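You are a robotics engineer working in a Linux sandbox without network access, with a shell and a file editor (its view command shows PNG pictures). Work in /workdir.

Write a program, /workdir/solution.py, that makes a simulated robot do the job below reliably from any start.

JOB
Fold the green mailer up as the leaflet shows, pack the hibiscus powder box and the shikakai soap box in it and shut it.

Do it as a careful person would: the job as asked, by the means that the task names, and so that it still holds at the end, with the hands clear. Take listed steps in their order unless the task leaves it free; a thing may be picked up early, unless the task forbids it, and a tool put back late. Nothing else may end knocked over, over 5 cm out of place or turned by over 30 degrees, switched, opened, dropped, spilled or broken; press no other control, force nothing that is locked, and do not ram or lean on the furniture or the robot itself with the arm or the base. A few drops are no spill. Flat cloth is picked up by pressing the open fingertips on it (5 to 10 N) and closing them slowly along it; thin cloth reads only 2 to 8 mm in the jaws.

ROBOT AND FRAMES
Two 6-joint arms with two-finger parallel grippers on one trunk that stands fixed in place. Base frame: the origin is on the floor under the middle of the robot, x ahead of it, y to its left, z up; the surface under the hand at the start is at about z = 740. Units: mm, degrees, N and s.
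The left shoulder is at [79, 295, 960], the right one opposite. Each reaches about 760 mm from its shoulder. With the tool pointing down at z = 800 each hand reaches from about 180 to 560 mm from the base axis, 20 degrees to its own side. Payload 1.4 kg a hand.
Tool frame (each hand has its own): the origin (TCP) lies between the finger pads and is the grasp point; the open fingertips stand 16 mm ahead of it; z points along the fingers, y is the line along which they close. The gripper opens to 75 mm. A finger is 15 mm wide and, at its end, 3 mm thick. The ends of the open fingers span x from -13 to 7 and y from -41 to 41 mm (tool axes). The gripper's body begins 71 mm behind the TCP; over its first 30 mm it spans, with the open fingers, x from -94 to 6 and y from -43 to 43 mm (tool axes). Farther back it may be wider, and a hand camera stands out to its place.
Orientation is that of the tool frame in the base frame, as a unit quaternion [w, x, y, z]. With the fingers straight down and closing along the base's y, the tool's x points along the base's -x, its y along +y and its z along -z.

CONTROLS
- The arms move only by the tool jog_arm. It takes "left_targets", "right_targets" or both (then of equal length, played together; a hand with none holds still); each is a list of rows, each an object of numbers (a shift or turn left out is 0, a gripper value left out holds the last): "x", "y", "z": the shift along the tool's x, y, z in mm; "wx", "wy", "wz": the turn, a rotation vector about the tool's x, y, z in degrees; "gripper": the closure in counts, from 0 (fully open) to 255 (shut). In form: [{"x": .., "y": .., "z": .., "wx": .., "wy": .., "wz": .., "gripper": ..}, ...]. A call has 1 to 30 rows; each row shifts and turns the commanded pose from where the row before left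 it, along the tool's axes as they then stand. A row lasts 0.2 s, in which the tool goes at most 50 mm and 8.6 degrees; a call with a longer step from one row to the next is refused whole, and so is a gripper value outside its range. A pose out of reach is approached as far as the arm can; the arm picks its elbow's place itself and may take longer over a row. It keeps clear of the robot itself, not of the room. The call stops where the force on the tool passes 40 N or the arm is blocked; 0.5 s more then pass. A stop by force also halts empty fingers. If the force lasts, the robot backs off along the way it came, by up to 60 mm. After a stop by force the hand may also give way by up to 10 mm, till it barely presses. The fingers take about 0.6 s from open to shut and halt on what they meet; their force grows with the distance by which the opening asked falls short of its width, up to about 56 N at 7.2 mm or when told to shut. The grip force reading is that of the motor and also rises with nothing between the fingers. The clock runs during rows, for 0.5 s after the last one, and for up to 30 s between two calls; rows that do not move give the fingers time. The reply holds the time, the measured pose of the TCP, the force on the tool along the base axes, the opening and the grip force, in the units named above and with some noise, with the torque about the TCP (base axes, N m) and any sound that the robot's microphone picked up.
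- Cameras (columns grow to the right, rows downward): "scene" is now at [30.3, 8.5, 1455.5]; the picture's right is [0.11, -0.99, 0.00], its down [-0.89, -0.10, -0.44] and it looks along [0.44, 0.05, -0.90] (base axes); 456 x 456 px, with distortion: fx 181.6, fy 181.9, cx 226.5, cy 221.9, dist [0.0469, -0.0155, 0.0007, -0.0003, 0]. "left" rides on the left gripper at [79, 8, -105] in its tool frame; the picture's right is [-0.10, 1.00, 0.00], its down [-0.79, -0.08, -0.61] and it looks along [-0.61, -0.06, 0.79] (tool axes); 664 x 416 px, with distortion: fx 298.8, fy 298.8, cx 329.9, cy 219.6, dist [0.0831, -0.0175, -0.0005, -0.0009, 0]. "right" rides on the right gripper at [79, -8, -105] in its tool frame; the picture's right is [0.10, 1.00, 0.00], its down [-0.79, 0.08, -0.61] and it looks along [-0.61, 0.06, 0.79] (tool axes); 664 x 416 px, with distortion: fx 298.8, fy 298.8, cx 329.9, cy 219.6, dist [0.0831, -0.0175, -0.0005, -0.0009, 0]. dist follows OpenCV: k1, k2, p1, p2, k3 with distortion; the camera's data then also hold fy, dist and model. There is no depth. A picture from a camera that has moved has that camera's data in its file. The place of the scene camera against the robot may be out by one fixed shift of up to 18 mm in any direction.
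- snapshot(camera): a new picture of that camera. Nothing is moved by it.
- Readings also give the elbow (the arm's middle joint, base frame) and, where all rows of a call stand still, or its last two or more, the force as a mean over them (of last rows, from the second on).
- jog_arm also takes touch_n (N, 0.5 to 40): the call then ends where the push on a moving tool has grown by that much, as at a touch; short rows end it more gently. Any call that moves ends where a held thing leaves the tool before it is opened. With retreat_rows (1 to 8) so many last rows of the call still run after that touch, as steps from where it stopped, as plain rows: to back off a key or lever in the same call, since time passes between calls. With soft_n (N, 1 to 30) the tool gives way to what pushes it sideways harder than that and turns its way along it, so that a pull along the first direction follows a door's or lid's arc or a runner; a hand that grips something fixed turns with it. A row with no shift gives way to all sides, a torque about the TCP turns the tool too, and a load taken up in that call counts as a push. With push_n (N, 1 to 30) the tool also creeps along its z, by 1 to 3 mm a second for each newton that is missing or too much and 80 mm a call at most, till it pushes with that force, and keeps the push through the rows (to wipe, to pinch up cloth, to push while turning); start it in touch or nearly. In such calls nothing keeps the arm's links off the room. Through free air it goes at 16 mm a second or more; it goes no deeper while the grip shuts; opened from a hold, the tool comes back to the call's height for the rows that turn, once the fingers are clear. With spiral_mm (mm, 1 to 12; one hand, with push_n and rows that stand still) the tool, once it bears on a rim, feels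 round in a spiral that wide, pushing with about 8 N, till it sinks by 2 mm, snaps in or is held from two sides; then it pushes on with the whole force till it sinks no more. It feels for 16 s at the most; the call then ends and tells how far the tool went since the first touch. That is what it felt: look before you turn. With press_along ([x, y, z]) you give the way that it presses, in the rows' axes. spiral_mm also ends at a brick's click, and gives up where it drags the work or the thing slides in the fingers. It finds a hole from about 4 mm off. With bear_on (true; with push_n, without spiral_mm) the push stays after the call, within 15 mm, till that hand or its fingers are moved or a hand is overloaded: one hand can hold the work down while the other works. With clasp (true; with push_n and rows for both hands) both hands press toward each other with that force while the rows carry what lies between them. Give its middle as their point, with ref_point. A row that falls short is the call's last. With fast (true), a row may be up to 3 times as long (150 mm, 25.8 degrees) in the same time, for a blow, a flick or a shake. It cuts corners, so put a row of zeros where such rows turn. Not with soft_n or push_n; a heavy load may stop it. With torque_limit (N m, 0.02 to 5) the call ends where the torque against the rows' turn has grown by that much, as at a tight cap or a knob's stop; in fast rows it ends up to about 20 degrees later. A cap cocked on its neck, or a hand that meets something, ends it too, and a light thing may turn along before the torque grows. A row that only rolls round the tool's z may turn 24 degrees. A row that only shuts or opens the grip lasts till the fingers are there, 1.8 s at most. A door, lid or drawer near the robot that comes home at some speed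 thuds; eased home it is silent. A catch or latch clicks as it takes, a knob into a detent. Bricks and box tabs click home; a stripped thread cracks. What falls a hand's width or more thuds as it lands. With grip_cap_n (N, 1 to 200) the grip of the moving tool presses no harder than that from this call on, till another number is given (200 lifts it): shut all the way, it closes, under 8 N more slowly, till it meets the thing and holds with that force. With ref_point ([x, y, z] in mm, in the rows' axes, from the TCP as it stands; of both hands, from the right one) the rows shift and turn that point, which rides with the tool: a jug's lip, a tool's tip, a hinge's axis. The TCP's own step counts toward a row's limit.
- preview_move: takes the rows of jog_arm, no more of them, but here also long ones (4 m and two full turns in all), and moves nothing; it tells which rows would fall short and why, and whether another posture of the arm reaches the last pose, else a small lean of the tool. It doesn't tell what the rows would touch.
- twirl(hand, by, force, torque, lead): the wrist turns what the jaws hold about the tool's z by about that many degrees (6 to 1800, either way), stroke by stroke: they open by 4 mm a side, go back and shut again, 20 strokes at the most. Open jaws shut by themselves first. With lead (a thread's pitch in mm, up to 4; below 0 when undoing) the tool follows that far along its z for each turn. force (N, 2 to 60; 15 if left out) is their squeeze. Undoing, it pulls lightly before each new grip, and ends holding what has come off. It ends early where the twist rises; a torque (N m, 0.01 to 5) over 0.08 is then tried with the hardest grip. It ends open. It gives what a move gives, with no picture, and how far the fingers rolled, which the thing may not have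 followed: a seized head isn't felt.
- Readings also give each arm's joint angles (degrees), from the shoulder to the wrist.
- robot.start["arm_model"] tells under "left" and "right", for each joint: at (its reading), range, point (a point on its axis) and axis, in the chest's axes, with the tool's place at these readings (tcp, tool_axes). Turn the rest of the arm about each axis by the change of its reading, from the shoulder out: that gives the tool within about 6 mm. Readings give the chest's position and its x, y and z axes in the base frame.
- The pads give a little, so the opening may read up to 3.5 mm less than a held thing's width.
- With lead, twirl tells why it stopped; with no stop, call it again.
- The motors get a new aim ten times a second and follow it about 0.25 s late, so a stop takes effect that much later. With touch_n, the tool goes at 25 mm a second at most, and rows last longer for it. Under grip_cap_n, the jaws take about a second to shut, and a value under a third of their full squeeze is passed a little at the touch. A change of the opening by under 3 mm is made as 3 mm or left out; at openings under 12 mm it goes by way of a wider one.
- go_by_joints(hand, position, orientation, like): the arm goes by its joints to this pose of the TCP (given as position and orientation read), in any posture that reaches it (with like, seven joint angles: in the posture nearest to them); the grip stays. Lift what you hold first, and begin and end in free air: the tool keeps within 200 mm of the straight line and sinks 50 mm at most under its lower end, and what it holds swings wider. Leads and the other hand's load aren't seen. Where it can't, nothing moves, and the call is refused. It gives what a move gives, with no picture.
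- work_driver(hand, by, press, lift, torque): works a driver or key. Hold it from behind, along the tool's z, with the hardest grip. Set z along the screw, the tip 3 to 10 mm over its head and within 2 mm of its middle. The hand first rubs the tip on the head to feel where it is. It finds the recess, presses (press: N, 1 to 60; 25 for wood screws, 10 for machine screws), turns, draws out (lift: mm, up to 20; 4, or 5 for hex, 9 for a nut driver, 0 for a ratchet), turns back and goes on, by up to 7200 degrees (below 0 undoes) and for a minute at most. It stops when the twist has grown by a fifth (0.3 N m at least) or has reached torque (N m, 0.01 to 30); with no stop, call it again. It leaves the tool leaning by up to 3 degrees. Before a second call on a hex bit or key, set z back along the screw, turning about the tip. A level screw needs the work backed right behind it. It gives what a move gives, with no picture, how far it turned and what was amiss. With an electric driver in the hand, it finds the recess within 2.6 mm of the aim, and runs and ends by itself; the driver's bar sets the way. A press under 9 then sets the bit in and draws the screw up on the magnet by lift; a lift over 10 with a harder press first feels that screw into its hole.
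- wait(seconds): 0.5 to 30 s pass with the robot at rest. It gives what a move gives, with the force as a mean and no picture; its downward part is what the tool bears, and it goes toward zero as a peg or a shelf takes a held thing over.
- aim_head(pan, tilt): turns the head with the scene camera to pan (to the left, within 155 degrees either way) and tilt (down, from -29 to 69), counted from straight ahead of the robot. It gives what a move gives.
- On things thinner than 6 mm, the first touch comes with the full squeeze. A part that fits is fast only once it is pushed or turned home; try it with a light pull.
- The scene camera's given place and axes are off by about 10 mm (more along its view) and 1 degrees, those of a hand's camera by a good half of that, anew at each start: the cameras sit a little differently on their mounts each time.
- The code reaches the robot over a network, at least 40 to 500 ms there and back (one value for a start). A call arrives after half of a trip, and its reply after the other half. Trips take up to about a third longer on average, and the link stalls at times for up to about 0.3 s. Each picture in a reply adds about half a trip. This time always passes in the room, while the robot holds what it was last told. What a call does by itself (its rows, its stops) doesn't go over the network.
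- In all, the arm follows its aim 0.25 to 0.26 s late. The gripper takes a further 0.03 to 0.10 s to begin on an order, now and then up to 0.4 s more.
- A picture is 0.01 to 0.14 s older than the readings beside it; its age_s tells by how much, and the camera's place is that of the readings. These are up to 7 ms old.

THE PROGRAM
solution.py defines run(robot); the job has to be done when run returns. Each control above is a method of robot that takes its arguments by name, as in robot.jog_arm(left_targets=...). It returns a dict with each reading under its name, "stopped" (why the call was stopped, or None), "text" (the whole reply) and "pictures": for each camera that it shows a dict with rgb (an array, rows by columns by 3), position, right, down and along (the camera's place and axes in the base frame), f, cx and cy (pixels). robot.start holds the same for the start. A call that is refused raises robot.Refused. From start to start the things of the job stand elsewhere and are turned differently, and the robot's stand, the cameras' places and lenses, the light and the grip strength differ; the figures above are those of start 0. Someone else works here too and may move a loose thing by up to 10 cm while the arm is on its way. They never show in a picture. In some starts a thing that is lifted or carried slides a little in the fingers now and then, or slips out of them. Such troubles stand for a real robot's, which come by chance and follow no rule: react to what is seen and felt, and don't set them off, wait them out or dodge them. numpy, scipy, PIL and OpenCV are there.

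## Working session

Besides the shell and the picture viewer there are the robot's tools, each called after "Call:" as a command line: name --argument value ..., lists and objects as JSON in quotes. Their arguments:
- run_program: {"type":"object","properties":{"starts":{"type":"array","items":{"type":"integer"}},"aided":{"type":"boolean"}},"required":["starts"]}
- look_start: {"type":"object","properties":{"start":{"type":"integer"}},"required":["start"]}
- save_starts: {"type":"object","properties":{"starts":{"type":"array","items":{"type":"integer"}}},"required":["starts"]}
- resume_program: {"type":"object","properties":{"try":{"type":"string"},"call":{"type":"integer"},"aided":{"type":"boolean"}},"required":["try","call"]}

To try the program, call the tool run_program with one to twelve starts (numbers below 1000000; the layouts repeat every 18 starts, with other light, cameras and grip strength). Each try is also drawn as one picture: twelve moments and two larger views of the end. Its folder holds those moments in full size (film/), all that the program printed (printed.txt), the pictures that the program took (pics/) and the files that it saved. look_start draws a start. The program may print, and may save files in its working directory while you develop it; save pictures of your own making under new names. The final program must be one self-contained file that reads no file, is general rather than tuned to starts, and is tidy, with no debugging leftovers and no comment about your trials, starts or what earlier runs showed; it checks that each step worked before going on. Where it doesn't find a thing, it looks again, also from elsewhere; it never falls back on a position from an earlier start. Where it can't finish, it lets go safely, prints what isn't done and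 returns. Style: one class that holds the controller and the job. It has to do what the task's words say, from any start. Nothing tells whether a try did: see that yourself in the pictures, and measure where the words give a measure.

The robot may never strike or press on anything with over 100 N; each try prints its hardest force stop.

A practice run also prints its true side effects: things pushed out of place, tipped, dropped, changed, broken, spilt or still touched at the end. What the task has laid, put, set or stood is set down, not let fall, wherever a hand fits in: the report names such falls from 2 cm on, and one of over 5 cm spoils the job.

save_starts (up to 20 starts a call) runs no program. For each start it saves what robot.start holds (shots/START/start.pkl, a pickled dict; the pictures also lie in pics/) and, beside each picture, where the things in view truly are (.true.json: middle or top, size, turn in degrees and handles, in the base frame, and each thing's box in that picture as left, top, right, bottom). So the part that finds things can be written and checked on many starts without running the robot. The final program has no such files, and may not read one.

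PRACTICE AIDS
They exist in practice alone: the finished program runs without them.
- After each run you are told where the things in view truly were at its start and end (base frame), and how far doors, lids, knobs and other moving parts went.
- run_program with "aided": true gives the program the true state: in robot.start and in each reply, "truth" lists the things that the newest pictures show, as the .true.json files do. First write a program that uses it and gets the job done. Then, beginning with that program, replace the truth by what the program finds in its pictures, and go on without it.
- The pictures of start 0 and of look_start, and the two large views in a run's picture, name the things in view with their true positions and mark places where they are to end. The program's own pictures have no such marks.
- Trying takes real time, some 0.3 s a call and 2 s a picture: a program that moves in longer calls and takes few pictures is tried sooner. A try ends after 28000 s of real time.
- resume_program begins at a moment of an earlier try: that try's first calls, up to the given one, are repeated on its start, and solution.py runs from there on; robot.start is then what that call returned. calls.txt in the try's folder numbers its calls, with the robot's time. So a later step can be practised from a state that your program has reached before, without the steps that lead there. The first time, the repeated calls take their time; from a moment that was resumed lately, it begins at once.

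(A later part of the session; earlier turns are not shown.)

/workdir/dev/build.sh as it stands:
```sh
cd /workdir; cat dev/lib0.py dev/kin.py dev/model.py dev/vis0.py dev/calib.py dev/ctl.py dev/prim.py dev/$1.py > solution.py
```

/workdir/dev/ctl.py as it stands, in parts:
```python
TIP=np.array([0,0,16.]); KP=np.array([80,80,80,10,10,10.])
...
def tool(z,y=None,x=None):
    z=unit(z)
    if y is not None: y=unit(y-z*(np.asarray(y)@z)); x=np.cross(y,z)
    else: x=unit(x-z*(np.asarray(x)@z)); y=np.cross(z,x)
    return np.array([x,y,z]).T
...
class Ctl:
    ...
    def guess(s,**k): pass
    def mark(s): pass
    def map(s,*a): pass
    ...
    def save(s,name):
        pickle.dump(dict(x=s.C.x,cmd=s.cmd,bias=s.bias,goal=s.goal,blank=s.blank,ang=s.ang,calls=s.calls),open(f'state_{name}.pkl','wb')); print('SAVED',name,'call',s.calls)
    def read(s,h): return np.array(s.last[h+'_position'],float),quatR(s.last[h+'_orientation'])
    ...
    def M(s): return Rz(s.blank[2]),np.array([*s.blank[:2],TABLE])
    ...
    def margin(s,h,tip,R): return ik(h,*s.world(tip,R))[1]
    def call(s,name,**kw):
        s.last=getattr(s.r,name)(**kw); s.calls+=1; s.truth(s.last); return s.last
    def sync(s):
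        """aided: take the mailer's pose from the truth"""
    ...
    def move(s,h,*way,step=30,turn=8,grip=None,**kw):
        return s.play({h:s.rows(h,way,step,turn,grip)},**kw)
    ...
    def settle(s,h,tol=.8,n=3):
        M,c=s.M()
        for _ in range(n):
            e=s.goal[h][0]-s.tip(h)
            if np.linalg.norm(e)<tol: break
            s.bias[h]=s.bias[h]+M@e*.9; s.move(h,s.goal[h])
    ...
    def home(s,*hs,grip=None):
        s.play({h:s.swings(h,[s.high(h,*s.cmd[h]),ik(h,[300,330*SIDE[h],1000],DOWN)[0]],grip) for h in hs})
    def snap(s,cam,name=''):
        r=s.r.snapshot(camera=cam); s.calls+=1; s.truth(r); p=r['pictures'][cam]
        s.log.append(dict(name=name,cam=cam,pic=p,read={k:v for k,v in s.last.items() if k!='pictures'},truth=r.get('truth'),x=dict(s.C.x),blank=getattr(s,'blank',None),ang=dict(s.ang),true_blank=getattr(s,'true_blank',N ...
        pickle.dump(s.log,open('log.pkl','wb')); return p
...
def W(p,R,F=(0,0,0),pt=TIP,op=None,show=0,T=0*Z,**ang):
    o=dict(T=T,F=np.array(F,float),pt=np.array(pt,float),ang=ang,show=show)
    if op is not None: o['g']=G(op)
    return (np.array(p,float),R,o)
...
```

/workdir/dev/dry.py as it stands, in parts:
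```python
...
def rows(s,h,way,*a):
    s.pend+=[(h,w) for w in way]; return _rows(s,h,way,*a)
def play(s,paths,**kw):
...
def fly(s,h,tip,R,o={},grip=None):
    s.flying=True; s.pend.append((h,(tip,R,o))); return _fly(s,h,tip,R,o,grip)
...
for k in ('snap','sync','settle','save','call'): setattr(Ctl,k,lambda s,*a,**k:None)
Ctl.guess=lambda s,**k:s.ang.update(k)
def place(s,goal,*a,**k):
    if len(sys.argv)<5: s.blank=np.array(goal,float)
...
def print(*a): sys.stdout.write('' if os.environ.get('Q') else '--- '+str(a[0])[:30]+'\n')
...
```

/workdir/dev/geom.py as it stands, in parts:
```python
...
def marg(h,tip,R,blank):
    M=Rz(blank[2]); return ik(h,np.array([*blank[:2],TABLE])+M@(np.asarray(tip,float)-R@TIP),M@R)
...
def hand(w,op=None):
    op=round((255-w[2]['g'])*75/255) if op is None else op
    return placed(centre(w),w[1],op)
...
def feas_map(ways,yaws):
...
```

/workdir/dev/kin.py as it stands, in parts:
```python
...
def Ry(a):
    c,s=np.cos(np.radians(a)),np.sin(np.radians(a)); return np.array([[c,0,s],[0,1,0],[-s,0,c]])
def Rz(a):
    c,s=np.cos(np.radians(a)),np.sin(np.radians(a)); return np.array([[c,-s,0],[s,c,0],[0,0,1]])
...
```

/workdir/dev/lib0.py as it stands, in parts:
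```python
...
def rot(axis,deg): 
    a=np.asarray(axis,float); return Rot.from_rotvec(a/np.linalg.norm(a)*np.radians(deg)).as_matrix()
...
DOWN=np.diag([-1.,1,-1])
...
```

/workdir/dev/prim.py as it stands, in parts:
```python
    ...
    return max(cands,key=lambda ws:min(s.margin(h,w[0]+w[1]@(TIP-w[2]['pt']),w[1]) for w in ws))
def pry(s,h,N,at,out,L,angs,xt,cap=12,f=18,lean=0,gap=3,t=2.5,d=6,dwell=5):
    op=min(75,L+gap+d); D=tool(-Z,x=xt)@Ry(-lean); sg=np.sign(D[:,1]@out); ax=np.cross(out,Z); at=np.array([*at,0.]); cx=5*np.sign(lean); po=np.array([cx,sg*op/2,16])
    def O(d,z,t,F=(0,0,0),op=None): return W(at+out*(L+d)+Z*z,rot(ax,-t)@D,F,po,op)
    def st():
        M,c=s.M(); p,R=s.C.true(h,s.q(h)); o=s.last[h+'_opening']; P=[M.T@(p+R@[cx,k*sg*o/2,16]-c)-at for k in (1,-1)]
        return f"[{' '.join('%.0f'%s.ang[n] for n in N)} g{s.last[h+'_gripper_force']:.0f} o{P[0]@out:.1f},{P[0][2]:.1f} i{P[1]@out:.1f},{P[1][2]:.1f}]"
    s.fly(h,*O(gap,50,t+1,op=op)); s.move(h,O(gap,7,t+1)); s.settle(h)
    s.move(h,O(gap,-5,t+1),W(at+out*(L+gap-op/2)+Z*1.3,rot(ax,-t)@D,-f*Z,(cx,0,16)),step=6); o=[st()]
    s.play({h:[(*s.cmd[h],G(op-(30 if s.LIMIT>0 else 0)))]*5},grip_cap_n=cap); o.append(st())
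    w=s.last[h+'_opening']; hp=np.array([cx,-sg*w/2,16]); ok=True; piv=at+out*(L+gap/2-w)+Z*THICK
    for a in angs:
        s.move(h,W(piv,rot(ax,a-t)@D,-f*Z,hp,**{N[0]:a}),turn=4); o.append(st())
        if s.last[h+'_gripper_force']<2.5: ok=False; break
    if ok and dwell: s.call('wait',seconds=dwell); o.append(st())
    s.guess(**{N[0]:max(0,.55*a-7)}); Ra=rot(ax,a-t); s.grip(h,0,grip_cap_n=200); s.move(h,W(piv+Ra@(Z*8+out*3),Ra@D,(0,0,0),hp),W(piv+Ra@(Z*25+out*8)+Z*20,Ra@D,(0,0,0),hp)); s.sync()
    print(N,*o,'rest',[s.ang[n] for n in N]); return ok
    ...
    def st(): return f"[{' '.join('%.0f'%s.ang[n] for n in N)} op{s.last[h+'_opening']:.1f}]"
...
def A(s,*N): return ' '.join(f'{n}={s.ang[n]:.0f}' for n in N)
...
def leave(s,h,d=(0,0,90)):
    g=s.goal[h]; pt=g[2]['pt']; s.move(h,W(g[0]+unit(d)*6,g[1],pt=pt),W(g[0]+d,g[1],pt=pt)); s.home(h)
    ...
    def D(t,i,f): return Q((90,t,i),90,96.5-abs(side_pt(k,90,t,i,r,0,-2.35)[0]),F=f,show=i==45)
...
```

Call:
resume_program --try "033_start13" --call 66 --aided true

```text
start 13: the program ran to its end; ended at 192 s after 27 calls; force stops 0; side effects: none; picture: runs/053_start13/film.png
truly, at the start (base frame, mm): green mailer middle [409.0, -35.0, 741.0], turned -80.0 degrees; hibiscus powder box middle [502.0, 205.0, 749.0], turned 17.0 degrees; green mailer inside top [413.0, -35.0, 743.0], turned -80.0 degrees; shikakai soap box middle [372.0, 252.0, 749.0], turned -177.0 degrees; green mailer left inner wall middle [376.0, 156.0, 741.0], turned to 0.0 degrees (shut 90.0, open 0.0); green mailer left wall top middle [382.0, 122.0, 741.0], turned to 0.0 degrees (shut 90.0, open 0.0); green mailer left outer wall middle [388.0, 88.0, 741.0], turned to -0.0 degrees (shut 90.0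, open 0.0); green mailer left front ear middle [304.0, 63.0, 741.0], turned to -0.0 degrees (shut 90.0, open 0.0); folded uniform shorts middle [378.0, -617.0, 763.0], turned -90.0 degrees; green mailer left back ear middle [475.0, 93.0, 741.0], turned to 0.0 degrees (shut 90.0, open 0.0); folded uniform shorts middle [366.0, -627.0, 747.0], turned -91.0 degrees; green mailer right inner wall middle [442.0, -227.0, 741.0], turned to 0.0 degrees (shut 90.0, open 0.0); green mailer left lid wing middle [563.0, 98.0, 741.0], turned to 0.0 degrees (shut 90.0, open 0.0); green mailer front wall middle [323.0, -50.0, 741.0], turned to 0.0 degrees (shut 90.0, open 0.0); green mailer right front ear middle [343.0, -163.0, 741.0], turned to -0.0 degrees (shut 90.0, open 0.0); green mailer right wall top middle [436.0, -193.0, 741.0], turned to 0.0 degrees (shut 90.0, open 0.0)
truly, at the end (base frame, mm): green mailer middle [373.0, -19.0, 741.0], turned -82.0 degrees; hibiscus powder box middle [502.0, 205.0, 749.0], turned 17.0 degrees; green mailer inside top [377.0, -18.0, 743.0], turned -82.0 degrees; shikakai soap box middle [372.0, 252.0, 749.0], turned -177.0 degrees; green mailer right lid wing middle [450.0, -114.0, 860.0], turned to 7.7 degrees (shut 90.0, open 0.0); green mailer right inner wall middle [401.0, -211.0, 742.0], turned to 0.1 degrees (shut 90.0, open 0.0); green mailer right wall top middle [396.0, -177.0, 742.0], turned to 0.2 degrees (shut 90.0, open 0.0); green mailer right front ear middle [304.0, -145.0, 742.0], turned to 1.3 degrees (shut 90.0, open 0.0); green mailer left lid wing middle [423.0, 95.0, 859.0], turned to 0.1 degrees (shut 90.0, open 0.0); green mailer right outer wall middle [391.0, -142.0, 742.0], turned to 0.4 degrees (shut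 90.0, open 0.0); green mailer left inner wall middle [345.0, 173.0, 742.0], turned to 0.1 degrees (shut 90.0, open 0.0); green mailer right back ear middle [451.0, -123.0, 771.0], turned to -6.9 degrees (shut 90.0, open 0.0); green mailer tuck flap middle [444.0, -9.0, 942.0], turned to 0.2 degrees (shut 90.0, open 0.0); green mailer left wall top middle [350.0, 139.0, 742.0], turned to -0.1 degrees (shut 90.0, open 0.0); green mailer left back ear middle [418.0, 104.0, 771.0], turned to -6.9 degrees (shut 90.0, open 0.0); folded uniform shorts middle [378.0, -617.0, 763.0], turned -90.0 degrees
truly, parts that move: green mailer left inner wall turns from 90 (shut) to 0 (open) degrees: 0 at the start, 0 to 0.1 on the way, 0.1 at the end; green mailer left wall top turns from 90 (shut) to 0 (open) degrees: 0 at the start, -0.1 to 0 on the way, -0.1 at the end; green mailer left outer wall turns from 90 (shut) to 0 (open) degrees: -0 at the start, -0 to 0.3 on the way, 0.2 at the end; green mailer left front ear turns from 90 (shut) to 0 (open) degrees: -0 at the start, -0 to -0 on the way, 0 at the end; green mailer left back ear turns from 90 (shut) to 0 (open) degrees: 0 at the start, -6.9 to 0.3 on the way, -6.9 at the end; green mailer right inner wall turns from 90 (shut) to 0 (open) degrees: 0 at the start, 0 to 0.1 on the way, 0.1 at the end; green mailer left lid wing turns from 90 (shut) to 0 (open) degrees: 0 at the start, 0 to 0.1 on the way, 0.1 at the end; green mailer front wall turns from 90 (shut) to 0 (open) degrees: 0 at the start, 0 to 0.5 on the way, 0.5 at the end
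   >> 67 left hand out of reach, approached as far as the arm can: row 14 (row 14: the arm would me
   >> 68 the left forearm leant on something, up to 8 N
take [back=-0 lid=0 wingR=9 op22.3 [-0.5 -0.1 -0.5]] [back=-0 lid=0 wingR=10 op22.3 [-0.1 -0.4  0.6]] [back=1 lid=0 wingR=19 op22.5 [ 2.8 -0.6 -2.1]] [back=0 lid=-0 wingR=26 op2.3 [ 1.3  0.9 -0.5]]
30 [  1.9   4.8 -11.9] back=17 lid=11 wingR=28 bearR=0 bearL=0 (385.0, -21.0, 741.0, -90.0, 0) 2.7 10.2
60 [ 3.9  5.  -6.3] back=49 lid=11 wingR=19 bearR=0 bearL=0 (385.0, -21.0, 741.0, -90.0, 0) 2.7 10.2
90 [ 4.9  7.6 -2.7] back=80 lid=10 wingR=6 bearR=0 bearL=0 (385.0, -21.0, 741.0, -90.0, 0) 2.7 9.7
120 [4.8 8.8 1.6] back=109 lid=11 wingR=-3 bearR=0 bearL=0 (385.0, -21.0, 741.0, -90.0, 0) 2.7 10.2
   >> 84 left hand out of reach, approached as far as the arm can: row 18 (row 18: joint 4 at its e
alone [ 1.7  5.8 -0.5] back=114 lid=7 wingR=-3 bearR=0 bearL=0 (384.0, -18.0, 742.0, -89.0, 0) 2.7 10.3
145 [-0.4 11.2  4.4] back=136 lid=4 wingR=-2 bearR=-2 bearL=-2 (374.0, -11.0, 741.0, -83.0, 0) 3.4 13.3
155 [-0.7 15.9 12.5] back=139 lid=8 wingR=-0 bearR=-6 bearL=-2 (372.0, -9.0, 741.0, -82.0, 0) 4.0 12.7
162 [-5.1 14.7 17.6] back=142 lid=10 wingR=1 bearR=-11 bearL=-2 (371.0, -3.0, 741.0, -82.0, 0) 5.2 12.7
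held [-5.3 14.  15.8] back=144 lid=8 wingR=1 bearR=-18 bearL=-2 (371.0, -3.0, 741.0, -82.0, 0) 5.2 12.8
rest [ 116.7 -175.9   89.4] back=85 lid=1 wingR=8 bearR=-7 bearL=-7 (373.0, -19.0, 741.0, -82.0, 0) 39.9 0.0
SAVED back call 93
```

```bash
cd /workdir/dev; cat > t2.py <<'E'
exec(open('geom.py').read()); exec(open('prim.py').read())
def ways(h,lean,xt,t=25,x0=0):
    ax=-X; at=np.array([x0,-56.5,1.35]); D=tool(-Z,x=xt)@Ry(-lean)
    return [(h,W(at+rot(ax,a)@(-Y*45),rot(ax,a-90)@D)) for a in (t,45,65,85,100)]
for lean,xt in ((0,-X),(25,-X),(-25,X),(40,-X),(-40,X)):
    ws=ways('right',lean,xt); print(lean,xt,ws[0][1][1][:,2]*100,min(a[0][:,2].min() for a in hand(ws[0][1],3).values()))
    feas_map(ws,(-110,-90,-70,-50,-30))
E
python3 t2.py | grep -v -E "^(540|300|330) "
```

```text
0 [-1. -0. -0.] [  0.   90.6 -42.3] 15.628666136752171
yaw -110      -90       -70       -50       -30        (columns y 150..-250)
510 ......... ......... ......... ....14567 .....2467
480 ......... ......... ......... ...1.2589 ....36777
450 ......... ......... ..p...... ......378 ...368877
420 ......... ......... ......... .......58 ..2589877
390 ......... ......... ......... .......p7 ..2368778
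360 ......... ......... ......... .......pp ....36778
25 [-1. -0. -0.] [ 42.3  82.1 -38.3] 11.34974971113375
yaw -110      -90       -70       -50       -30        (columns y 150..-250)
510 ......... ......... ......... ......... ...223589
480 ......... ......... ....p.... ......... ..1...379
450 ......... ......... ......... ......... .......59
420 ......... ......... ......... ..p...... .......47
390 ......... ......... ......... ..p...... .......p6
360 ......... ......... ......... ..p...... .......pp
-25 [1. 0. 0.] [ 42.3  82.1 -38.3] -4.367595462658517
yaw -110      -90       -70       -50       -30        (columns y 150..-250)
510 ......... .......24 .....23.. ......... ..2......
480 ........1 ......146 .....pp.. ...p..... ..1......
450 .......14 ......36p ....ppp.. ...p..... .........
420 ......135 .....pppp ....ppp.. ...p..... .p.......
390 ......357 .....pppp ....ppp.. ..pp..... .p.......
360 ......ppp ....ppppp ...ppppp. ..ppp.... .p.......
40 [-1. -0. -0.] [ 64.3  69.4 -32.4] -1.0281556490485428
yaw -110      -90       -70       -50       -30        (columns y 150..-250)
510 ......... ......... ......1.. ......... ..1.....1
480 ......... ......... ......p.. ...p..... .........
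450 ......... ......... ......... ...p..... .........
420 ......... ......... ......... ...p..... .........
390 ......... ......... ......... ......... .........
360 ......... ......... ......... ......... .........
-40 [1. 0. 0.] [ 64.3  69.4 -32.4] -17.91557454968558
yaw -110      -90       -70       -50       -30        (columns y 150..-250)
510 ......... ........1 ......44. ....4.... ..3......
480 ......... ........4 .....154. ...14.... ..2......
450 ......... .......25 .....2pp. ...pp.... .11......
420 ........1 .......45 .....ppp. ...pp.... .pp......
390 ........3 ......ppp .....pppp ...ppp... .pp......
360 .......pp ......ppp ....ppppp ...ppp... .pp......
```

```bash
cd /workdir/dev; sed -i 's/((0,-X),(25,-X),(-25,X),(40,-X),(-40,X))/((0,X),(25,X),(40,X),(-15,-X))/' t2.py; python3 t2.py | grep -v -E "^(540|300|330) "
```

```text
0 [1. 0. 0.] [  0.   90.6 -42.3] 15.628666136752171
yaw -110      -90       -70       -50       -30        (columns y 150..-250)
510 .....1567 .....35.. ....1.... ......... .........
480 ....15789 ....ppp.. ....p.... ......... .........
450 ....5788p ...pppp.. ...p..... ......... ..1......
420 ...pppppp ...pppp.. ..pp..... ......... .........
390 ..ppppppp ..ppppp.. ..ppp.... ......... .........
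360 ..ppppppp ..pppppp. .pppp.... .p....... .........
25 [1. 0. 0.] [-42.3  82.1 -38.3] 11.34974971113375
yaw -110      -90       -70       -50       -30        (columns y 150..-250)
510 ..37973.. ...41.... ......... ......... .........
480 .27pppp.. ..pp..... ..1...... ....2.... .........
450 .pppppp.. .ppp..... ......... ......... .........
420 ppppppp.. pppp..... .p....... ......... .........
390 ppppppp.. pppp..... pp....... ......... .........
360 ppppppp.. pppp..... pp....... ......... .1.......
40 [1. 0. 0.] [-64.3  69.4 -32.4] -1.0281556490485428
yaw -110      -90       -70       -50       -30        (columns y 150..-250)
510 38962.... .32...... .....11.. ......... .........
480 ppppp.... 35p...... ......1.. ......... .........
450 ppppp.... pp....... ......... ...1..... .........
420 ppppp.... pp....... p........ ..12..... .........
390 ppppp.... pp....... p........ ......... .........
360 ppppp.... pp....... ......... ......... .........
-15 [-1. -0. -0.] [-25.9  87.5 -40.8] 4.180360758589231
yaw -110      -90       -70       -50       -30        (columns y 150..-250)
510 ......... ......... ...1..144 .......1. .........
480 ......... ......... ..1....27 ....23444 .......11
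450 ......... ......... .2......6 ..1246666 .....2344
420 ......... ......... .p......p .1..16877 ...245666
390 ......... ......... ........p .....3677 ..2467788
360 ......... ......... ........p .....pppp .14687798
```

```bash
cd /workdir/dev; cat >> prim.py <<'E'
def front_way(a,D,r,x0=0,op=None,f=0,v=0,T=0,show=0):
    ax=-X; at=np.array([x0,-56.5,1.35]); p=at+rot(ax,a)@(-Y*r+Z*v); F=-f*Z
    return W(p,rot(ax,a-90)@D,F,TIP,op,show,T=ax*T+np.cross(at-p,F),front=a)
def fold_front(s,h,a0,xt,lean,a1=146,x0=0,op=30,dwell=30):
    L=63; ax=-X; out=-Y; at=np.array([x0,-56.5,1.35]); D=tool(-Z,x=xt)@Ry(-lean); sg=np.sign(D[:,1]@out); t=25; po=np.array([6*np.sign(lean),sg*op/2,16]); R=rot(ax,t-90)@D
    d=min(24,(L*np.sin(np.radians(a0))-2.7)/np.sin(np.radians(t))); e=at+out*L*np.cos(np.radians(a0))
    s.fly(h,*W(e+out*8+Z*50,R,pt=po,op=op)); s.move(h,W(e+out*8+Z*6,R,pt=po)); s.settle(h)
    s.move(h,W(e+out*8,R,-1.5*Z,po),W(e-out*(d+2),R,-Z-out,po),step=6)
    s.move(h,W(at+rot(ax,t)@(out*(L-d)-Z*1.35),R,pt=po,front=t),step=6); r=L-d+6*abs(np.sin(np.radians(lean)))
    Q=lambda a,*b,**k:front_way(a,D,r,x0,*b,**k)
    s.move(h,Q(t,0),Q(t),Q(t),Q(t),step=5,grip_cap_n=200)
    for aa in np.array_split(np.linspace(t,a1,int((a1-t)/8)+2)[1:],4): s.move(h,*[Q(a,f=6,T=250) for a in aa],turn=4)
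    s.call('wait',seconds=dwell); print('front held',A(s,'front','fearR','fearL'),s.true_blank)
    s.move(h,*[Q(a,f=6*u,T=250*u) for a,u in zip(np.linspace(a1,86,5)[1:],(.75,.5,.25,0))]); return Q
def carry(s,h,to,lift=0):
    g=s.goal[h]; b0=s.blank.copy(); to=np.array(to,float); rows=[]; n=int(max(abs(to[2]-b0[2])/3,np.linalg.norm(to[:2]-b0[:2])/12))+1; c0=s.cmd[h]
    for k in range(n+1):
        s.blank=b0+(to-b0)*k/n; rows+=s.rows(h,[W(g[0]+Z*lift,g[1],pt=g[2]['pt'])],45,8,None); s.cmd[h]=rows[-1][:2]
    s.cmd[h]=c0; s.play({h:rows}); s.move(h,W(g[0],g[1],pt=g[2]['pt']))
def drag2(s,h,to,f=8,at=(0,20),op=70):
    to=np.array(to,float); b0=s.blank.copy()
    def mg(R):
        m=[]
        for u in (0,.5,1): s.blank=b0+(to-b0)*u; m.append(s.margin(h,[*at,0],R))
        s.blank=b0; return min(m)
    R=max((Rz(a)@DOWN for a in range(0,360,15)),key=mg)
    s.fly(h,*W([*at,40],R,op=op)); s.move(h,W([*at,12],R)); s.settle(h); s.move(h,W([*at,-4],R),W([*at,1],R,-f*Z),step=8)
    n=int(max(abs(to[2]-b0[2])/3,np.linalg.norm(to[:2]-b0[:2])/10))+1; rows=[]; c0=s.cmd[h]
    for k in range(1,n+1):
        s.blank=b0+(to-b0)*k/n; d=s.M()[0].T@[*(to-b0)[:2],0]/n; w=np.radians(to[2]-b0[2])/n; v=np.hypot(np.linalg.norm(d),90*w)
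        rows+=s.rows(h,[W([*at,1],R,-f*Z+.45*f*d/v,T=Z*.45*f*8100*w/v)],45,8,None); s.cmd[h]=rows[-1][:2]
    s.cmd[h]=c0; s.play({h:rows}); s.move(h,W([*at,3],R),W([*at,60],R)); s.snap('scene'); s.sync(); print('drag',to,'got',s.blank)
E
cat > e30.py <<'E'
def run(robot):
    s=Ctl(robot,('033_start13','nominal')); h='right'; N=('front',)
    for k in range(3): drag2(s,h,(400,-110,-30))
    s.mark()
    pry(s,h,N,(22,-56.5),-Y,63,(15,26),-X,dwell=30); s.guess(front=13); assert s.ang['front']>6
    s.save('pried')
    Q=fold_front(s,h,s.ang['front'],-X,LEAN,x0=22)
    s.map(-50,-30,-10,10,30)
    carry(s,h,(400,-20,-90),3); s.move(h,Q(86,30),Q(86),Q(86),Q(86,v=0)); leave(s,h); s.snap('scene'); s.sync(); print(A(s,'front','fearR'),s.blank); s.save('front')
LEAN=15
E
sed -i 's/^Ctl.guess=/Ctl.sync=lambda s:None\nCtl.guess=/' dry.py; python3 dry.py e30 | grep -v -E "^(540|300) "
```

```text
--- drag
--- drag<string>:190: RuntimeWarning: invalid value encountered in divide
numpy/linalg/_linalg.py:2431: RuntimeWarning: invalid value encountered in det
  r = _umath_linalg.det(a, signature=signature)
Traceback (most recent call last):
  File "/workdir/dev/dry.py", line 57, in <module>
    run(None)
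    ~~~^^^^^^
  File "<string>", line 3, in run
  File "<string>", line 190, in drag2
  File "/workdir/dev/dry.py", line 16, in rows
    s.pend+=[(h,w) for w in way]; return _rows(s,h,way,*a)
                                         ~~~~~^^^^^^^^^^^^
  File "<string>", line 90, in rows
  File "<string>", line 10, in angle
  File "scipy/spatial/transform/_rotation.pyx", line 1159, in scipy.spatial.transform._rotation.Rotation.from_matrix
numpy.linalg.LinAlgError: SVD did not converge
```

```bash
cd /workdir/dev; sed -i 's/v=np.hypot(np.linalg.norm(d),90\*w)/v=np.hypot(np.linalg.norm(d),90*w)+1e-9/' prim.py; python3 dry.py e30 | grep -v -E "^(540|300) " | cut -c1-120 | head -40
```

```text
--- drag
--- drag
--- drag
--- ('front',)
r [ 22 -30  32] m-6  q[ 33  73  44  94 121  66]
r [ 22 -26  28] m-27  q[ 34  91  14 115 123  70]
r [ 22 -23  24] m-33  q[ 35  94  14 121 125  73]
--- front held
r [ 22 -30  32] m-6  q[ 33  73  44  94 121  67]
yaw -50       -30       -10       10        30         (columns y 150..-250)
510 ......... ......... ......... ......... .........
480 ......... ......... ........2 ......... .........
450 ......... ......... ........5 ......3.. .........
420 ......... ......... .......27 .....25.. .........
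390 ......... ......... .......47 .....371. ...1.....
360 ......... ........p .......58 .....473. ...33....
330 ......... ........p ......268 .....474. ...461...
r [ 22 -59  45] m-18  q[ 44  35 101  53 103 136]
r [ 22 -59  45] m-18  q[ 44  35 101  53 103 136]
r [ 22 -59  45] m-18  q[ 44  35 101  53 103 136]
r [ 22 -59  45] m-18  q[ 44  35 101  53 103 136]
r [ 22 -59  45] m-18  q[ 44  35 101  53 103 136]
r [ 22 -59  45] m-18  q[ 44  35 101  53 103 136]
r [ 22 -59  45] m-18  q[ 44  35 101  53 103 136]
r [ 22 -59  45] m-18  q[ 44  35 101  53 103 136]
r [ 22 -59  45] m-18  q[ 44  35 101  53 103 136]
r [ 22 -59  45] m-18  q[ 44  35 101  53 103 136]
r [ 22 -59  45] m-18  q[ 44  35 101  53 103 136]
r [ 22 -59  45] m-18  q[ 44  35 101  53 103 136]
r [ 22 -59  45] m-18  q[ 44  35 101  53 103 136]
r [ 22 -59  45] m-18  q[ 44  35 101  53 103 136]
r [ 22 -59  45] m-18  q[ 44  35 101  53 103 136]
r [ 22 -59  45] m-18  q[ 44  35 101  53 103 136]
r [ 22 -59  45] m-18  q[ 44  35 101  53 103 136]
r [ 22 -59  45] m-18  q[ 44  35 101  53 103 136]
r [ 22 -59  45] m-18  q[ 44  35 101  53 103 136]
r [ 22 -59  45] m-18  q[ 44  35 101  53 103 136]
r [ 22 -59  45] m-18  q[ 44  35 101  53 103 136]
r [ 22 -59  45] m-18  q[ 44  35 101  53 103 136]
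r [ 22 -59  42] m-18  q[ 44  35 101  52 103 136]
```

```bash
cd /workdir/dev; python3 - <<'E'
p='prim.py'; t=open(p).read()
t=t.replace("""    return W(p,rot(ax,a-90)@D,F,TIP,op,show,T=ax*T+np.cross(at-p,F),front=a)""","""    b=min(a,105+.3*(a-105)); R=rot(ax,b-90)@D; w=(63-r+6)*np.sin(np.radians(a-b))
    return W(p,R,F,TIP+Y*np.sign(D[:,1]@-Y)*w/2,op,show,T=ax*T+np.cross(at-p,F),front=a)""")
t=t.replace("""    for aa in np.array_split(np.linspace(t,a1,int((a1-t)/8)+2)[1:],4): s.move(h,*[Q(a,f=6,T=250) for a in aa],turn=4)
    s.call('wait',seconds=dwell); print('front held'""","""    for aa in ((32,40,50,60),(70,80,90,100)): s.move(h,*[Q(a,f=6,T=250) for a in aa],turn=4)
    s.move(h,Q(105,0,f=6,T=250),Q(105,f=6,T=250),grip_cap_n=14)
    for aa in ((112,120,128),(136,a1)): s.move(h,*[Q(a,f=8,T=270) for a in aa],step=6)
    s.call('wait',seconds=dwell); print('front held'""")
t=t.replace("def drag2(","""def pinch_front(s,h,to,a,x0=22,leans=(0,15,-15,30,-30)):
    b0=s.blank.copy(); to=np.array(to,float)
    def mg(D):
        w=front_way(a,D,40,x0); m=[]
        for u in (0,.5,1): s.blank=b0+(to-b0)*u; m.append(s.margin(h,w[0],w[1]))
        s.blank=b0; return min(m)
    D=max((tool(-Z,x=k*X)@Ry(-l) for k in (1,-1) for l in leans),key=lambda D:min(mg(D),15)+3*-D[2,2]); Q=lambda r,*b,**k:front_way(a,D,r,x0,*b,**k)
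    s.fly(h,*Q(110,34)); s.move(h,Q(72)); s.settle(h); s.move(h,Q(40),step=10); s.move(h,Q(40,0),Q(40),Q(40),grip_cap_n=200); return Q
def drag2(""")
open(p,'w').write(t)
E
cat > e30.py <<'E'
def run(robot):
    s=Ctl(robot,('033_start13','nominal')); h='right'; N=('front',)
    for k in range(3): drag2(s,h,(400,-130,-20))
    pry(s,h,N,(22,-56.5),-Y,63,(15,26),-X,dwell=30); s.guess(front=13); assert s.ang['front']>6
    s.save('pried'); s.mark()
    Q=fold_front(s,h,s.ang['front'],-X,LEAN,x0=22)
    s.map(-50,-30,-10,10,30)
    s.move(h,Q(86,30),Q(86),Q(86)); leave(s,h); s.snap('scene'); s.sync(); print(A(s,'front','fearR'),s.blank)
    Q=pinch_front(s,h,(400,-20,-90),s.ang['front'])
    carry(s,h,(400,-20,-90),2); s.move(h,Q(40,30),Q(40),Q(40),Q(90)); s.home(h); s.snap('scene'); s.sync(); print(A(s,'front','fearR'),s.blank); s.save('front')
LEAN=20
E
python3 dry.py e30 | grep -v -E "^(540|300) " | cut -c1-120 | uniq | head -30; cd ..; sh dev/build.sh e30
```

```text
--- drag
--- ('front',)
r [ 22 -31  34] m40 front:-4(f+1_0)
r [ 22 -27  30] m37 front:-4(f+1_0)
--- front held
r [ 22 -30  32] m39 front:-4(f+1_0)
yaw -50       -30       -10       10        30         (columns y 150..-250)
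510 ......... .......25 ......477 .....4... .........
480 ........2 ......378 .....3877 ....474.. .........
450 ........p .....2698 ....27777 ...17772. .........
420 ......... ......487 ....58777 ...47774. ..32.....
390 ......... ......377 ...288777 ...77775. ..674....
360 ......... ......ppp ...378777 ..387776. .17772...
330 ......... .......pp ....46777 ..5877761 .37775...
--- front=86 fearR=0
r [ 22 -64 111] m-4  q[ 6 58 56 92 74 21]
r [ 22 -62  73] m2  q[ 6 61 59 86 74 22]
r [ 22 -59  41] m7  q[ 7 65 60 81 74 22]
r [ 22 -59  41] m7 fearR:-1(f+1_1) q[ 7 65 60 81 74 22]
r [ 22 -59  43] m-0 fearR:-1(f-1_1) q[ 25  26 133   3  65 118]
r [ 22 -59  41] m-0 fearR:-1(f+1_1) q[ 25  26 133   3  65 118]
r [ 22 -59  41] m-0  q[ 25  26 133   3  65 118]
r [ 22 -63  91] m-1  q[ 26  16 132  15  65 119]
--- front=86 fearR=0
```

```bash
cd /workdir/dev; python3 - <<'E'
p='e30.py'; t=open(p).read()
t=t.replace("    s.move(h,Q(86,30),Q(86),Q(86)); leave","    s.move(h,Q(86,0),Q(86),grip_cap_n=200); carry(s,h,(400,-80,-55),2); s.move(h,Q(86,30),Q(86),Q(86)); leave").replace("    s.map(-50,-30,-10,10,30)\n","")
open(p,'w').write(t)
E
python3 dry.py e30 | cut -c1-120 | uniq | head -30; cd ..; sh dev/build.sh e30
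```

```text
--- drag
--- ('front',)
r [ 22 -31  34] m40 front:-4(f+1_0)
r [ 22 -27  30] m37 front:-4(f+1_0)
--- front held
r [ 22 -30  32] m39 front:-4(f+1_0)
--- front=86 fearR=0
```

Call:
resume_program --try "033_start13" --call 52 --aided true

```text
start 13: the program crashed; ended at 150 s after 35 calls; force stops 1, the hardest at 40 N; side effects: none; picture: runs/054_start13/film.png
truly, at the start (base frame, mm): green mailer middle [409.0, -35.0, 741.0], turned -80.0 degrees; hibiscus powder box middle [502.0, 205.0, 749.0], turned 17.0 degrees; green mailer inside top [413.0, -35.0, 743.0], turned -80.0 degrees; shikakai soap box middle [372.0, 252.0, 749.0], turned -177.0 degrees; green mailer left inner wall middle [376.0, 156.0, 741.0], turned to 0.0 degrees (shut 90.0, open 0.0); green mailer left wall top middle [382.0, 122.0, 741.0], turned to 0.0 degrees (shut 90.0, open 0.0); green mailer left outer wall middle [388.0, 88.0, 741.0], turned to -0.0 degrees (shut 90.0, open 0.0); green mailer left front ear middle [304.0, 63.0, 741.0], turned to -0.0 degrees (shut 90.0, open 0.0); folded uniform shorts middle [378.0, -617.0, 763.0], turned -90.0 degrees; green mailer left back ear middle [475.0, 93.0, 741.0], turned to 0.0 degrees (shut 90.0, open 0.0); folded uniform shorts middle [366.0, -627.0, 747.0], turned -91.0 degrees; green mailer right inner wall middle [442.0, -227.0, 741.0], turned to 0.0 degrees (shut 90.0, open 0.0); green mailer left lid wing middle [563.0, 98.0, 741.0], turned to 0.0 degrees (shut 90.0, open 0.0); green mailer front wall middle [323.0, -50.0, 741.0], turned to 0.0 degrees (shut 90.0, open 0.0); green mailer right front ear middle [343.0, -163.0, 741.0], turned to -0.0 degrees (shut 90.0, open 0.0);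 green mailer right wall top middle [436.0, -193.0, 741.0], turned to 0.0 degrees (shut 90.0, open 0.0)
truly, at the end (base frame, mm): green mailer middle [409.0, -107.0, 742.0], turned -77.0 degrees; hibiscus powder box middle [502.0, 205.0, 749.0], turned 17.0 degrees; green mailer inside top [413.0, -106.0, 743.0], turned -77.0 degrees; shikakai soap box middle [372.0, 252.0, 749.0], turned -177.0 degrees; green mailer front wall middle [323.0, -126.0, 744.0], turned to 4.9 degrees (shut 90.0, open 0.0); green mailer right front ear middle [349.0, -238.0, 744.0], turned to 0.0 degrees (shut 90.0, open 0.0); green mailer right outer wall middle [436.0, -229.0, 742.0], turned to 0.2 degrees (shut 90.0, open 0.0); green mailer left front ear middle [299.0, -13.0, 744.0], turned to 0.0 degrees (shut 90.0, open 0.0); green mailer right wall top middle [444.0, -263.0, 742.0], turned to 0.0 degrees (shut 90.0, open 0.0); green mailer left outer wall middle [382.0, 15.0, 742.0], turned to 0.0 degrees (shut 90.0, open 0.0); green mailer back wall middle [495.0, -87.0, 742.0], turned to -0.0 degrees (shut 90.0, open 0.0); green mailer right back ear middle [518.0, -200.0, 742.0], turned to 0.2 degrees (shut 90.0, open 0.0); green mailer right inner wall middle [451.0, -296.0, 742.0], turned to 0.0 degrees (shut 90.0, open 0.0); green mailer left wall top middle [374.0, 50.0, 742.0], turned to -0.1 degrees (shut 90.0, open 0.0); green mailer left back ear middle [468.0, 25.0, 742.0], turned to 0.3 degrees (shut 90.0, open 0.0); green mailer left inner wall middle [366.0, 83.0, 742.0], turned to 0.1 degrees (shut 90.0, open 0.0)
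truly, parts that move: green mailer left inner wall turns from 90 (shut) to 0 (open) degrees: 0 at the start, 0 to 0.1 on the way, 0.1 at the end; green mailer left wall top turns from 90 (shut) to 0 (open) degrees: 0 at the start, -0.1 to 0 on the way, -0.1 at the end; green mailer left outer wall turns from 90 (shut) to 0 (open) degrees: -0 at the start, -0 to 0.1 on the way, 0 at the end; green mailer left front ear turns from 90 (shut) to 0 (open) degrees: -0 at the start, -0 to -0 on the way, 0 at the end; green mailer left back ear turns from 90 (shut) to 0 (open) degrees: 0 at the start, 0 to 0.3 on the way, 0.3 at the end; green mailer right inner wall turns from 90 (shut) to 0 (open) degrees: 0 at the start, 0 to 0 on the way, 0 at the end; green mailer left lid wing turns from 90 (shut) to 0 (open) degrees: 0 at the start, 0 to 0.2 on the way, 0.2 at the end; green mailer front wall turns from 90 (shut) to 0 (open) degrees: 0 at the start, 0 to 14.5 on the way, 4.9 at the end
drag [ 400. -130.  -20.] got [400.8 -80.1 -80.8]
drag [ 400. -130.  -20.] got [407.1 -98.1 -78.7]
drag [ 400. -130.  -20.] got [ 409.2 -106.   -77.6]
   >> 85 stopped in row 2 (right hand): the force on the tool passed its limit at 40 N (the reading
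('front',) [0 g0 o68.4,-2.1 i-1.2,0.6] [0 g11 o65.5,-2.0 i2.8,0.3] [14 g9 o62.6,13.4 i1.8,0.5] [5 g0 o61.1,29.7 i7.2,6.0] rest [4.9]
Traceback (most recent call last):
  File "solution.py", line 598, in run
    pry(s,h,N,(22,-56.5),-Y,63,(15,26),-X,dwell=30); s.guess(front=13); assert s.ang['front']>6
                                                                               ^^^^^^^^^^^^^^^^
AssertionError
```

```bash
cd /workdir; tail -10 runs/054_start13/trace.txt | cut -c1-150; echo; grep -E "^(5[6-9]|6[0-2]) " runs/052_start13/trace.txt | cut -c1-150; python3 - <<'E'
exec(open('dev/geom.py').read())
print(marg('right',(22,-88,0),tool(-Z,x=-X),(409,-106,-77.6)))
E
```

```text
77 r* g0,20,60 e-0,1,-5 F0,1,-1 op69.9/0 mv0,26,1,-58,0 
79 r* g22,-122,50 e-1,2,3 F-0,0,2 op69.9/0 mv-0,-0,1,-0,0 
80 r* g22,-122,7 e-0,2,3 F-1,-2,1 op69.9/0 mv-0,-0,1,-0,0 
81 r* g22,-122,7 e0,-1,0 F-1,-1,1 op69.9/0 mv-0,-0,1,-0,0 
82 r* g22,-86,1 e1,-4,-2 F0,0,18 op69.7/0 mv-0,-0,1,-0,0 
83 r* g22,-86,1 e2,-4,-2 F-1,-2,20 op62.8/11 mv-0,-2,1,-0,0 
84 r* g22,-58,3 e2,0,-2 F-0,-2,19 op62.2/9 mv-0,-2,0,-0,0 front=14
85 r* g22,-58,3 e-2,-4,2 F-0,1,0 op58.8/0 mv-0,-1,1,1,0 front=5
86 r* g22,-58,3 e-2,-5,3 F-0,0,3 op74.8/0 mv-0,-1,1,1,0 
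87 r* g22,-56,49 e1,2,-7 F-0,-0,-2 op75.0/0 mv1,-0,1,1,0 

56 r* g228,0,7 e-0,-1,-0 F1,0,0 op65.1/0 mv-0,0,1,-0,0 
57 r* g228,0,7 e-0,-1,-1 F1,-0,1 op65.1/0 mv-0,0,1,-0,0 
58 r* g196,0,1 e1,-1,-3 F1,-2,18 op65.1/0 mv-0,0,1,-0,0 
59 r* g196,0,1 e1,-1,-3 F2,0,19 op60.5/12 mv2,0,1,-0,0 
60 r* g166,0,3 e-1,-0,-2 F0,2,18 op59.8/10 mv2,0,1,-0,0 innerR=14 topR=1
61 r* g166,0,3 e-2,-0,-2 F2,-1,18 op59.6/9 mv2,0,1,-0,0 innerR=24
62 r* g166,0,3 e-3,-0,-3 F1,-1,16 op56.9/15 mv1,0,1,-0,0 innerR=32
(array([ 21.8,  27.5, 127.9,  24.6,  90. ,  99.4]), np.float64(18.642652301035653))
```

```bash
cd /workdir/dev; python3 - <<'E'
p='e30.py'; t=open(p).read()
t=t.replace("    for k in range(3): drag2(s,h,(400,-130,-20))\n","    place(s,(400,-130,-15),tol=35); s.save('placed')\n")
open(p,'w').write(t)
p='prim.py'; t=open(p).read()
t=t.replace("cap=12,f=18,lean=0,gap=3","cap=10,f=16,lean=0,gap=3").replace("hp,**{N[0]:a}),turn=4); o.append(st())","hp,**{N[0]:a}),turn=2); o.append(st())")
open(p,'w').write(t)
E
python3 dry.py e30 | cut -c1-120 | uniq | head -30; cd ..; sh dev/build.sh e30
```

```text
--- ('front',)
r [ 22 -31  34] m43 front:-4(f+1_0)
r [ 22 -27  30] m40 front:-4(f+1_0)
--- front held
r [ 22 -30  32] m42 front:-4(f+1_0)
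--- front=86 fearR=0
```

Call:
resume_program --try "033_start13" --call 52 --aided true

```text
start 13: the program ran to its end; ended at 273 s after 66 calls; force stops 0; side effects: none; picture: runs/055_start13/film.png
truly, at the start (base frame, mm): green mailer middle [409.0, -35.0, 741.0], turned -80.0 degrees; hibiscus powder box middle [502.0, 205.0, 749.0], turned 17.0 degrees; green mailer inside top [413.0, -35.0, 743.0], turned -80.0 degrees; shikakai soap box middle [372.0, 252.0, 749.0], turned -177.0 degrees; green mailer left inner wall middle [376.0, 156.0, 741.0], turned to 0.0 degrees (shut 90.0, open 0.0); green mailer left wall top middle [382.0, 122.0, 741.0], turned to 0.0 degrees (shut 90.0, open 0.0); green mailer left outer wall middle [388.0, 88.0, 741.0], turned to -0.0 degrees (shut 90.0, open 0.0); green mailer left front ear middle [304.0, 63.0, 741.0], turned to -0.0 degrees (shut 90.0, open 0.0); folded uniform shorts middle [378.0, -617.0, 763.0], turned -90.0 degrees; green mailer left back ear middle [475.0, 93.0, 741.0], turned to 0.0 degrees (shut 90.0, open 0.0); folded uniform shorts middle [366.0, -627.0, 747.0], turned -91.0 degrees; green mailer right inner wall middle [442.0, -227.0, 741.0], turned to 0.0 degrees (shut 90.0, open 0.0); green mailer left lid wing middle [563.0, 98.0, 741.0], turned to 0.0 degrees (shut 90.0, open 0.0); green mailer front wall middle [323.0, -50.0, 741.0], turned to 0.0 degrees (shut 90.0, open 0.0); green mailer right front ear middle [343.0, -163.0, 741.0], turned to -0.0 degrees (shut 90.0, open 0.0); green mailer right wall top middle [436.0, -193.0, 741.0], turned to 0.0 degrees (shut 90.0, open 0.0)
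truly, at the end (base frame, mm): green mailer middle [399.0, -20.0, 742.0], turned -90.0 degrees; hibiscus powder box middle [510.0, 216.0, 749.0], turned 14.0 degrees; green mailer inside top [403.0, -20.0, 743.0], turned -90.0 degrees; shikakai soap box middle [372.0, 252.0, 749.0], turned -177.0 degrees; green mailer right inner wall middle [401.0, -214.0, 743.0], turned to 0.0 degrees (shut 90.0, open 0.0); green mailer right front ear middle [335.0, -136.0, 771.0], turned to 0.0 degrees (shut 90.0, open 0.0); green mailer right wall top middle [400.0, -180.0, 742.0], turned to -0.0 degrees (shut 90.0, open 0.0); green mailer left inner wall middle [398.0, 174.0, 742.0], turned to -0.0 degrees (shut 90.0, open 0.0); green mailer left front ear middle [334.0, 94.0, 771.0], turned to 0.1 degrees (shut 90.0, open 0.0); green mailer right outer wall middle [400.0, -145.0, 742.0], turned to 0.6 degrees (shut 90.0, open 0.0); green mailer left wall top middle [398.0, 140.0, 742.0], turned to 0.1 degrees (shut 90.0, open 0.0); green mailer left outer wall middle [398.0, 105.0, 742.0], turned to 0.0 degrees (shut 90.0, open 0.0); green mailer right back ear middle [487.0, -134.0, 742.0], turned to 0.8 degrees (shut 90.0, open 0.0); folded uniform shorts middle [378.0, -617.0, 763.0], turned -90.0 degrees; folded uniform shorts middle [366.0, -627.0, 747.0], turned -91.0 degrees; green mailer front wall middle [334.0, -21.0, 772.0], turned to 74.1 degrees (shut 90.0, open 0.0)
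truly, parts that move: green mailer left inner wall turns from 90 (shut) to 0 (open) degrees: 0 at the start, 0 to 0.1 on the way, -0 at the end; green mailer left wall top turns from 90 (shut) to 0 (open) degrees: 0 at the start, -0.1 to 0.3 on the way, 0.1 at the end; green mailer left outer wall turns from 90 (shut) to 0 (open) degrees: -0 at the start, -0 to 0.2 on the way, 0 at the end; green mailer left front ear turns from 90 (shut) to 0 (open) degrees: -0 at the start, -0 to 0.1 on the way, 0.1 at the end; green mailer left back ear turns from 90 (shut) to 0 (open) degrees: 0 at the start, 0 to 0.2 on the way, 0.2 at the end; green mailer right inner wall turns from 90 (shut) to 0 (open) degrees: 0 at the start, 0 to 0.1 on the way, 0 at the end; green mailer left lid wing turns from 90 (shut) to 0 (open) degrees: 0 at the start, 0 to 1.1 on the way, 1.1 at the end; green mailer front wall turns from 90 (shut) to 0 (open) degrees: 0 at the start, 0 to 125.3 on the way, 74.1 at the end
right [194.   0.   0.] [  0.5 130.    0. ] want [444.7 -29.5 -72.4] got [438.8 -31.6 -72.7]
left [-116.   88.    0.] [  18.1 -199.2    0. ] want [ 346.8 -107.   -43. ] got [357.9 -90.4 -43.1]
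right [116. -88.   0.] [94.9 88.8  0. ] want [ 431.4 -105.3  -24.9] got [ 420.  -108.3  -26.2]
left [-105.  186.    0.] [-52.8 -60.1   0. ] want [ 396.9 -128.9  -14.4] got [ 393.8 -131.1  -14.9]
SAVED placed call 76
('front',) [0 g0 o66.8,-2.4 i-5.7,0.1] [0 g10 o64.8,-2.3 i-4.2,0.0] [16 g7 o62.2,14.7 i-4.8,0.4] [27 g7 o56.3,25.8 i-3.8,0.3] [11 g0 o42.1,17.5 i2.0,0.6] rest [10.8]
SAVED pried call 86
front held front=125 fearR=0 fearL=0 (389.0, -122.0, 741.0, -15.0, 0)
front=74 fearR=0 [394.9 -71.1 -54.5]
front=74 fearR=0 [399.4 -20.2 -89.6]
SAVED front call 118
```

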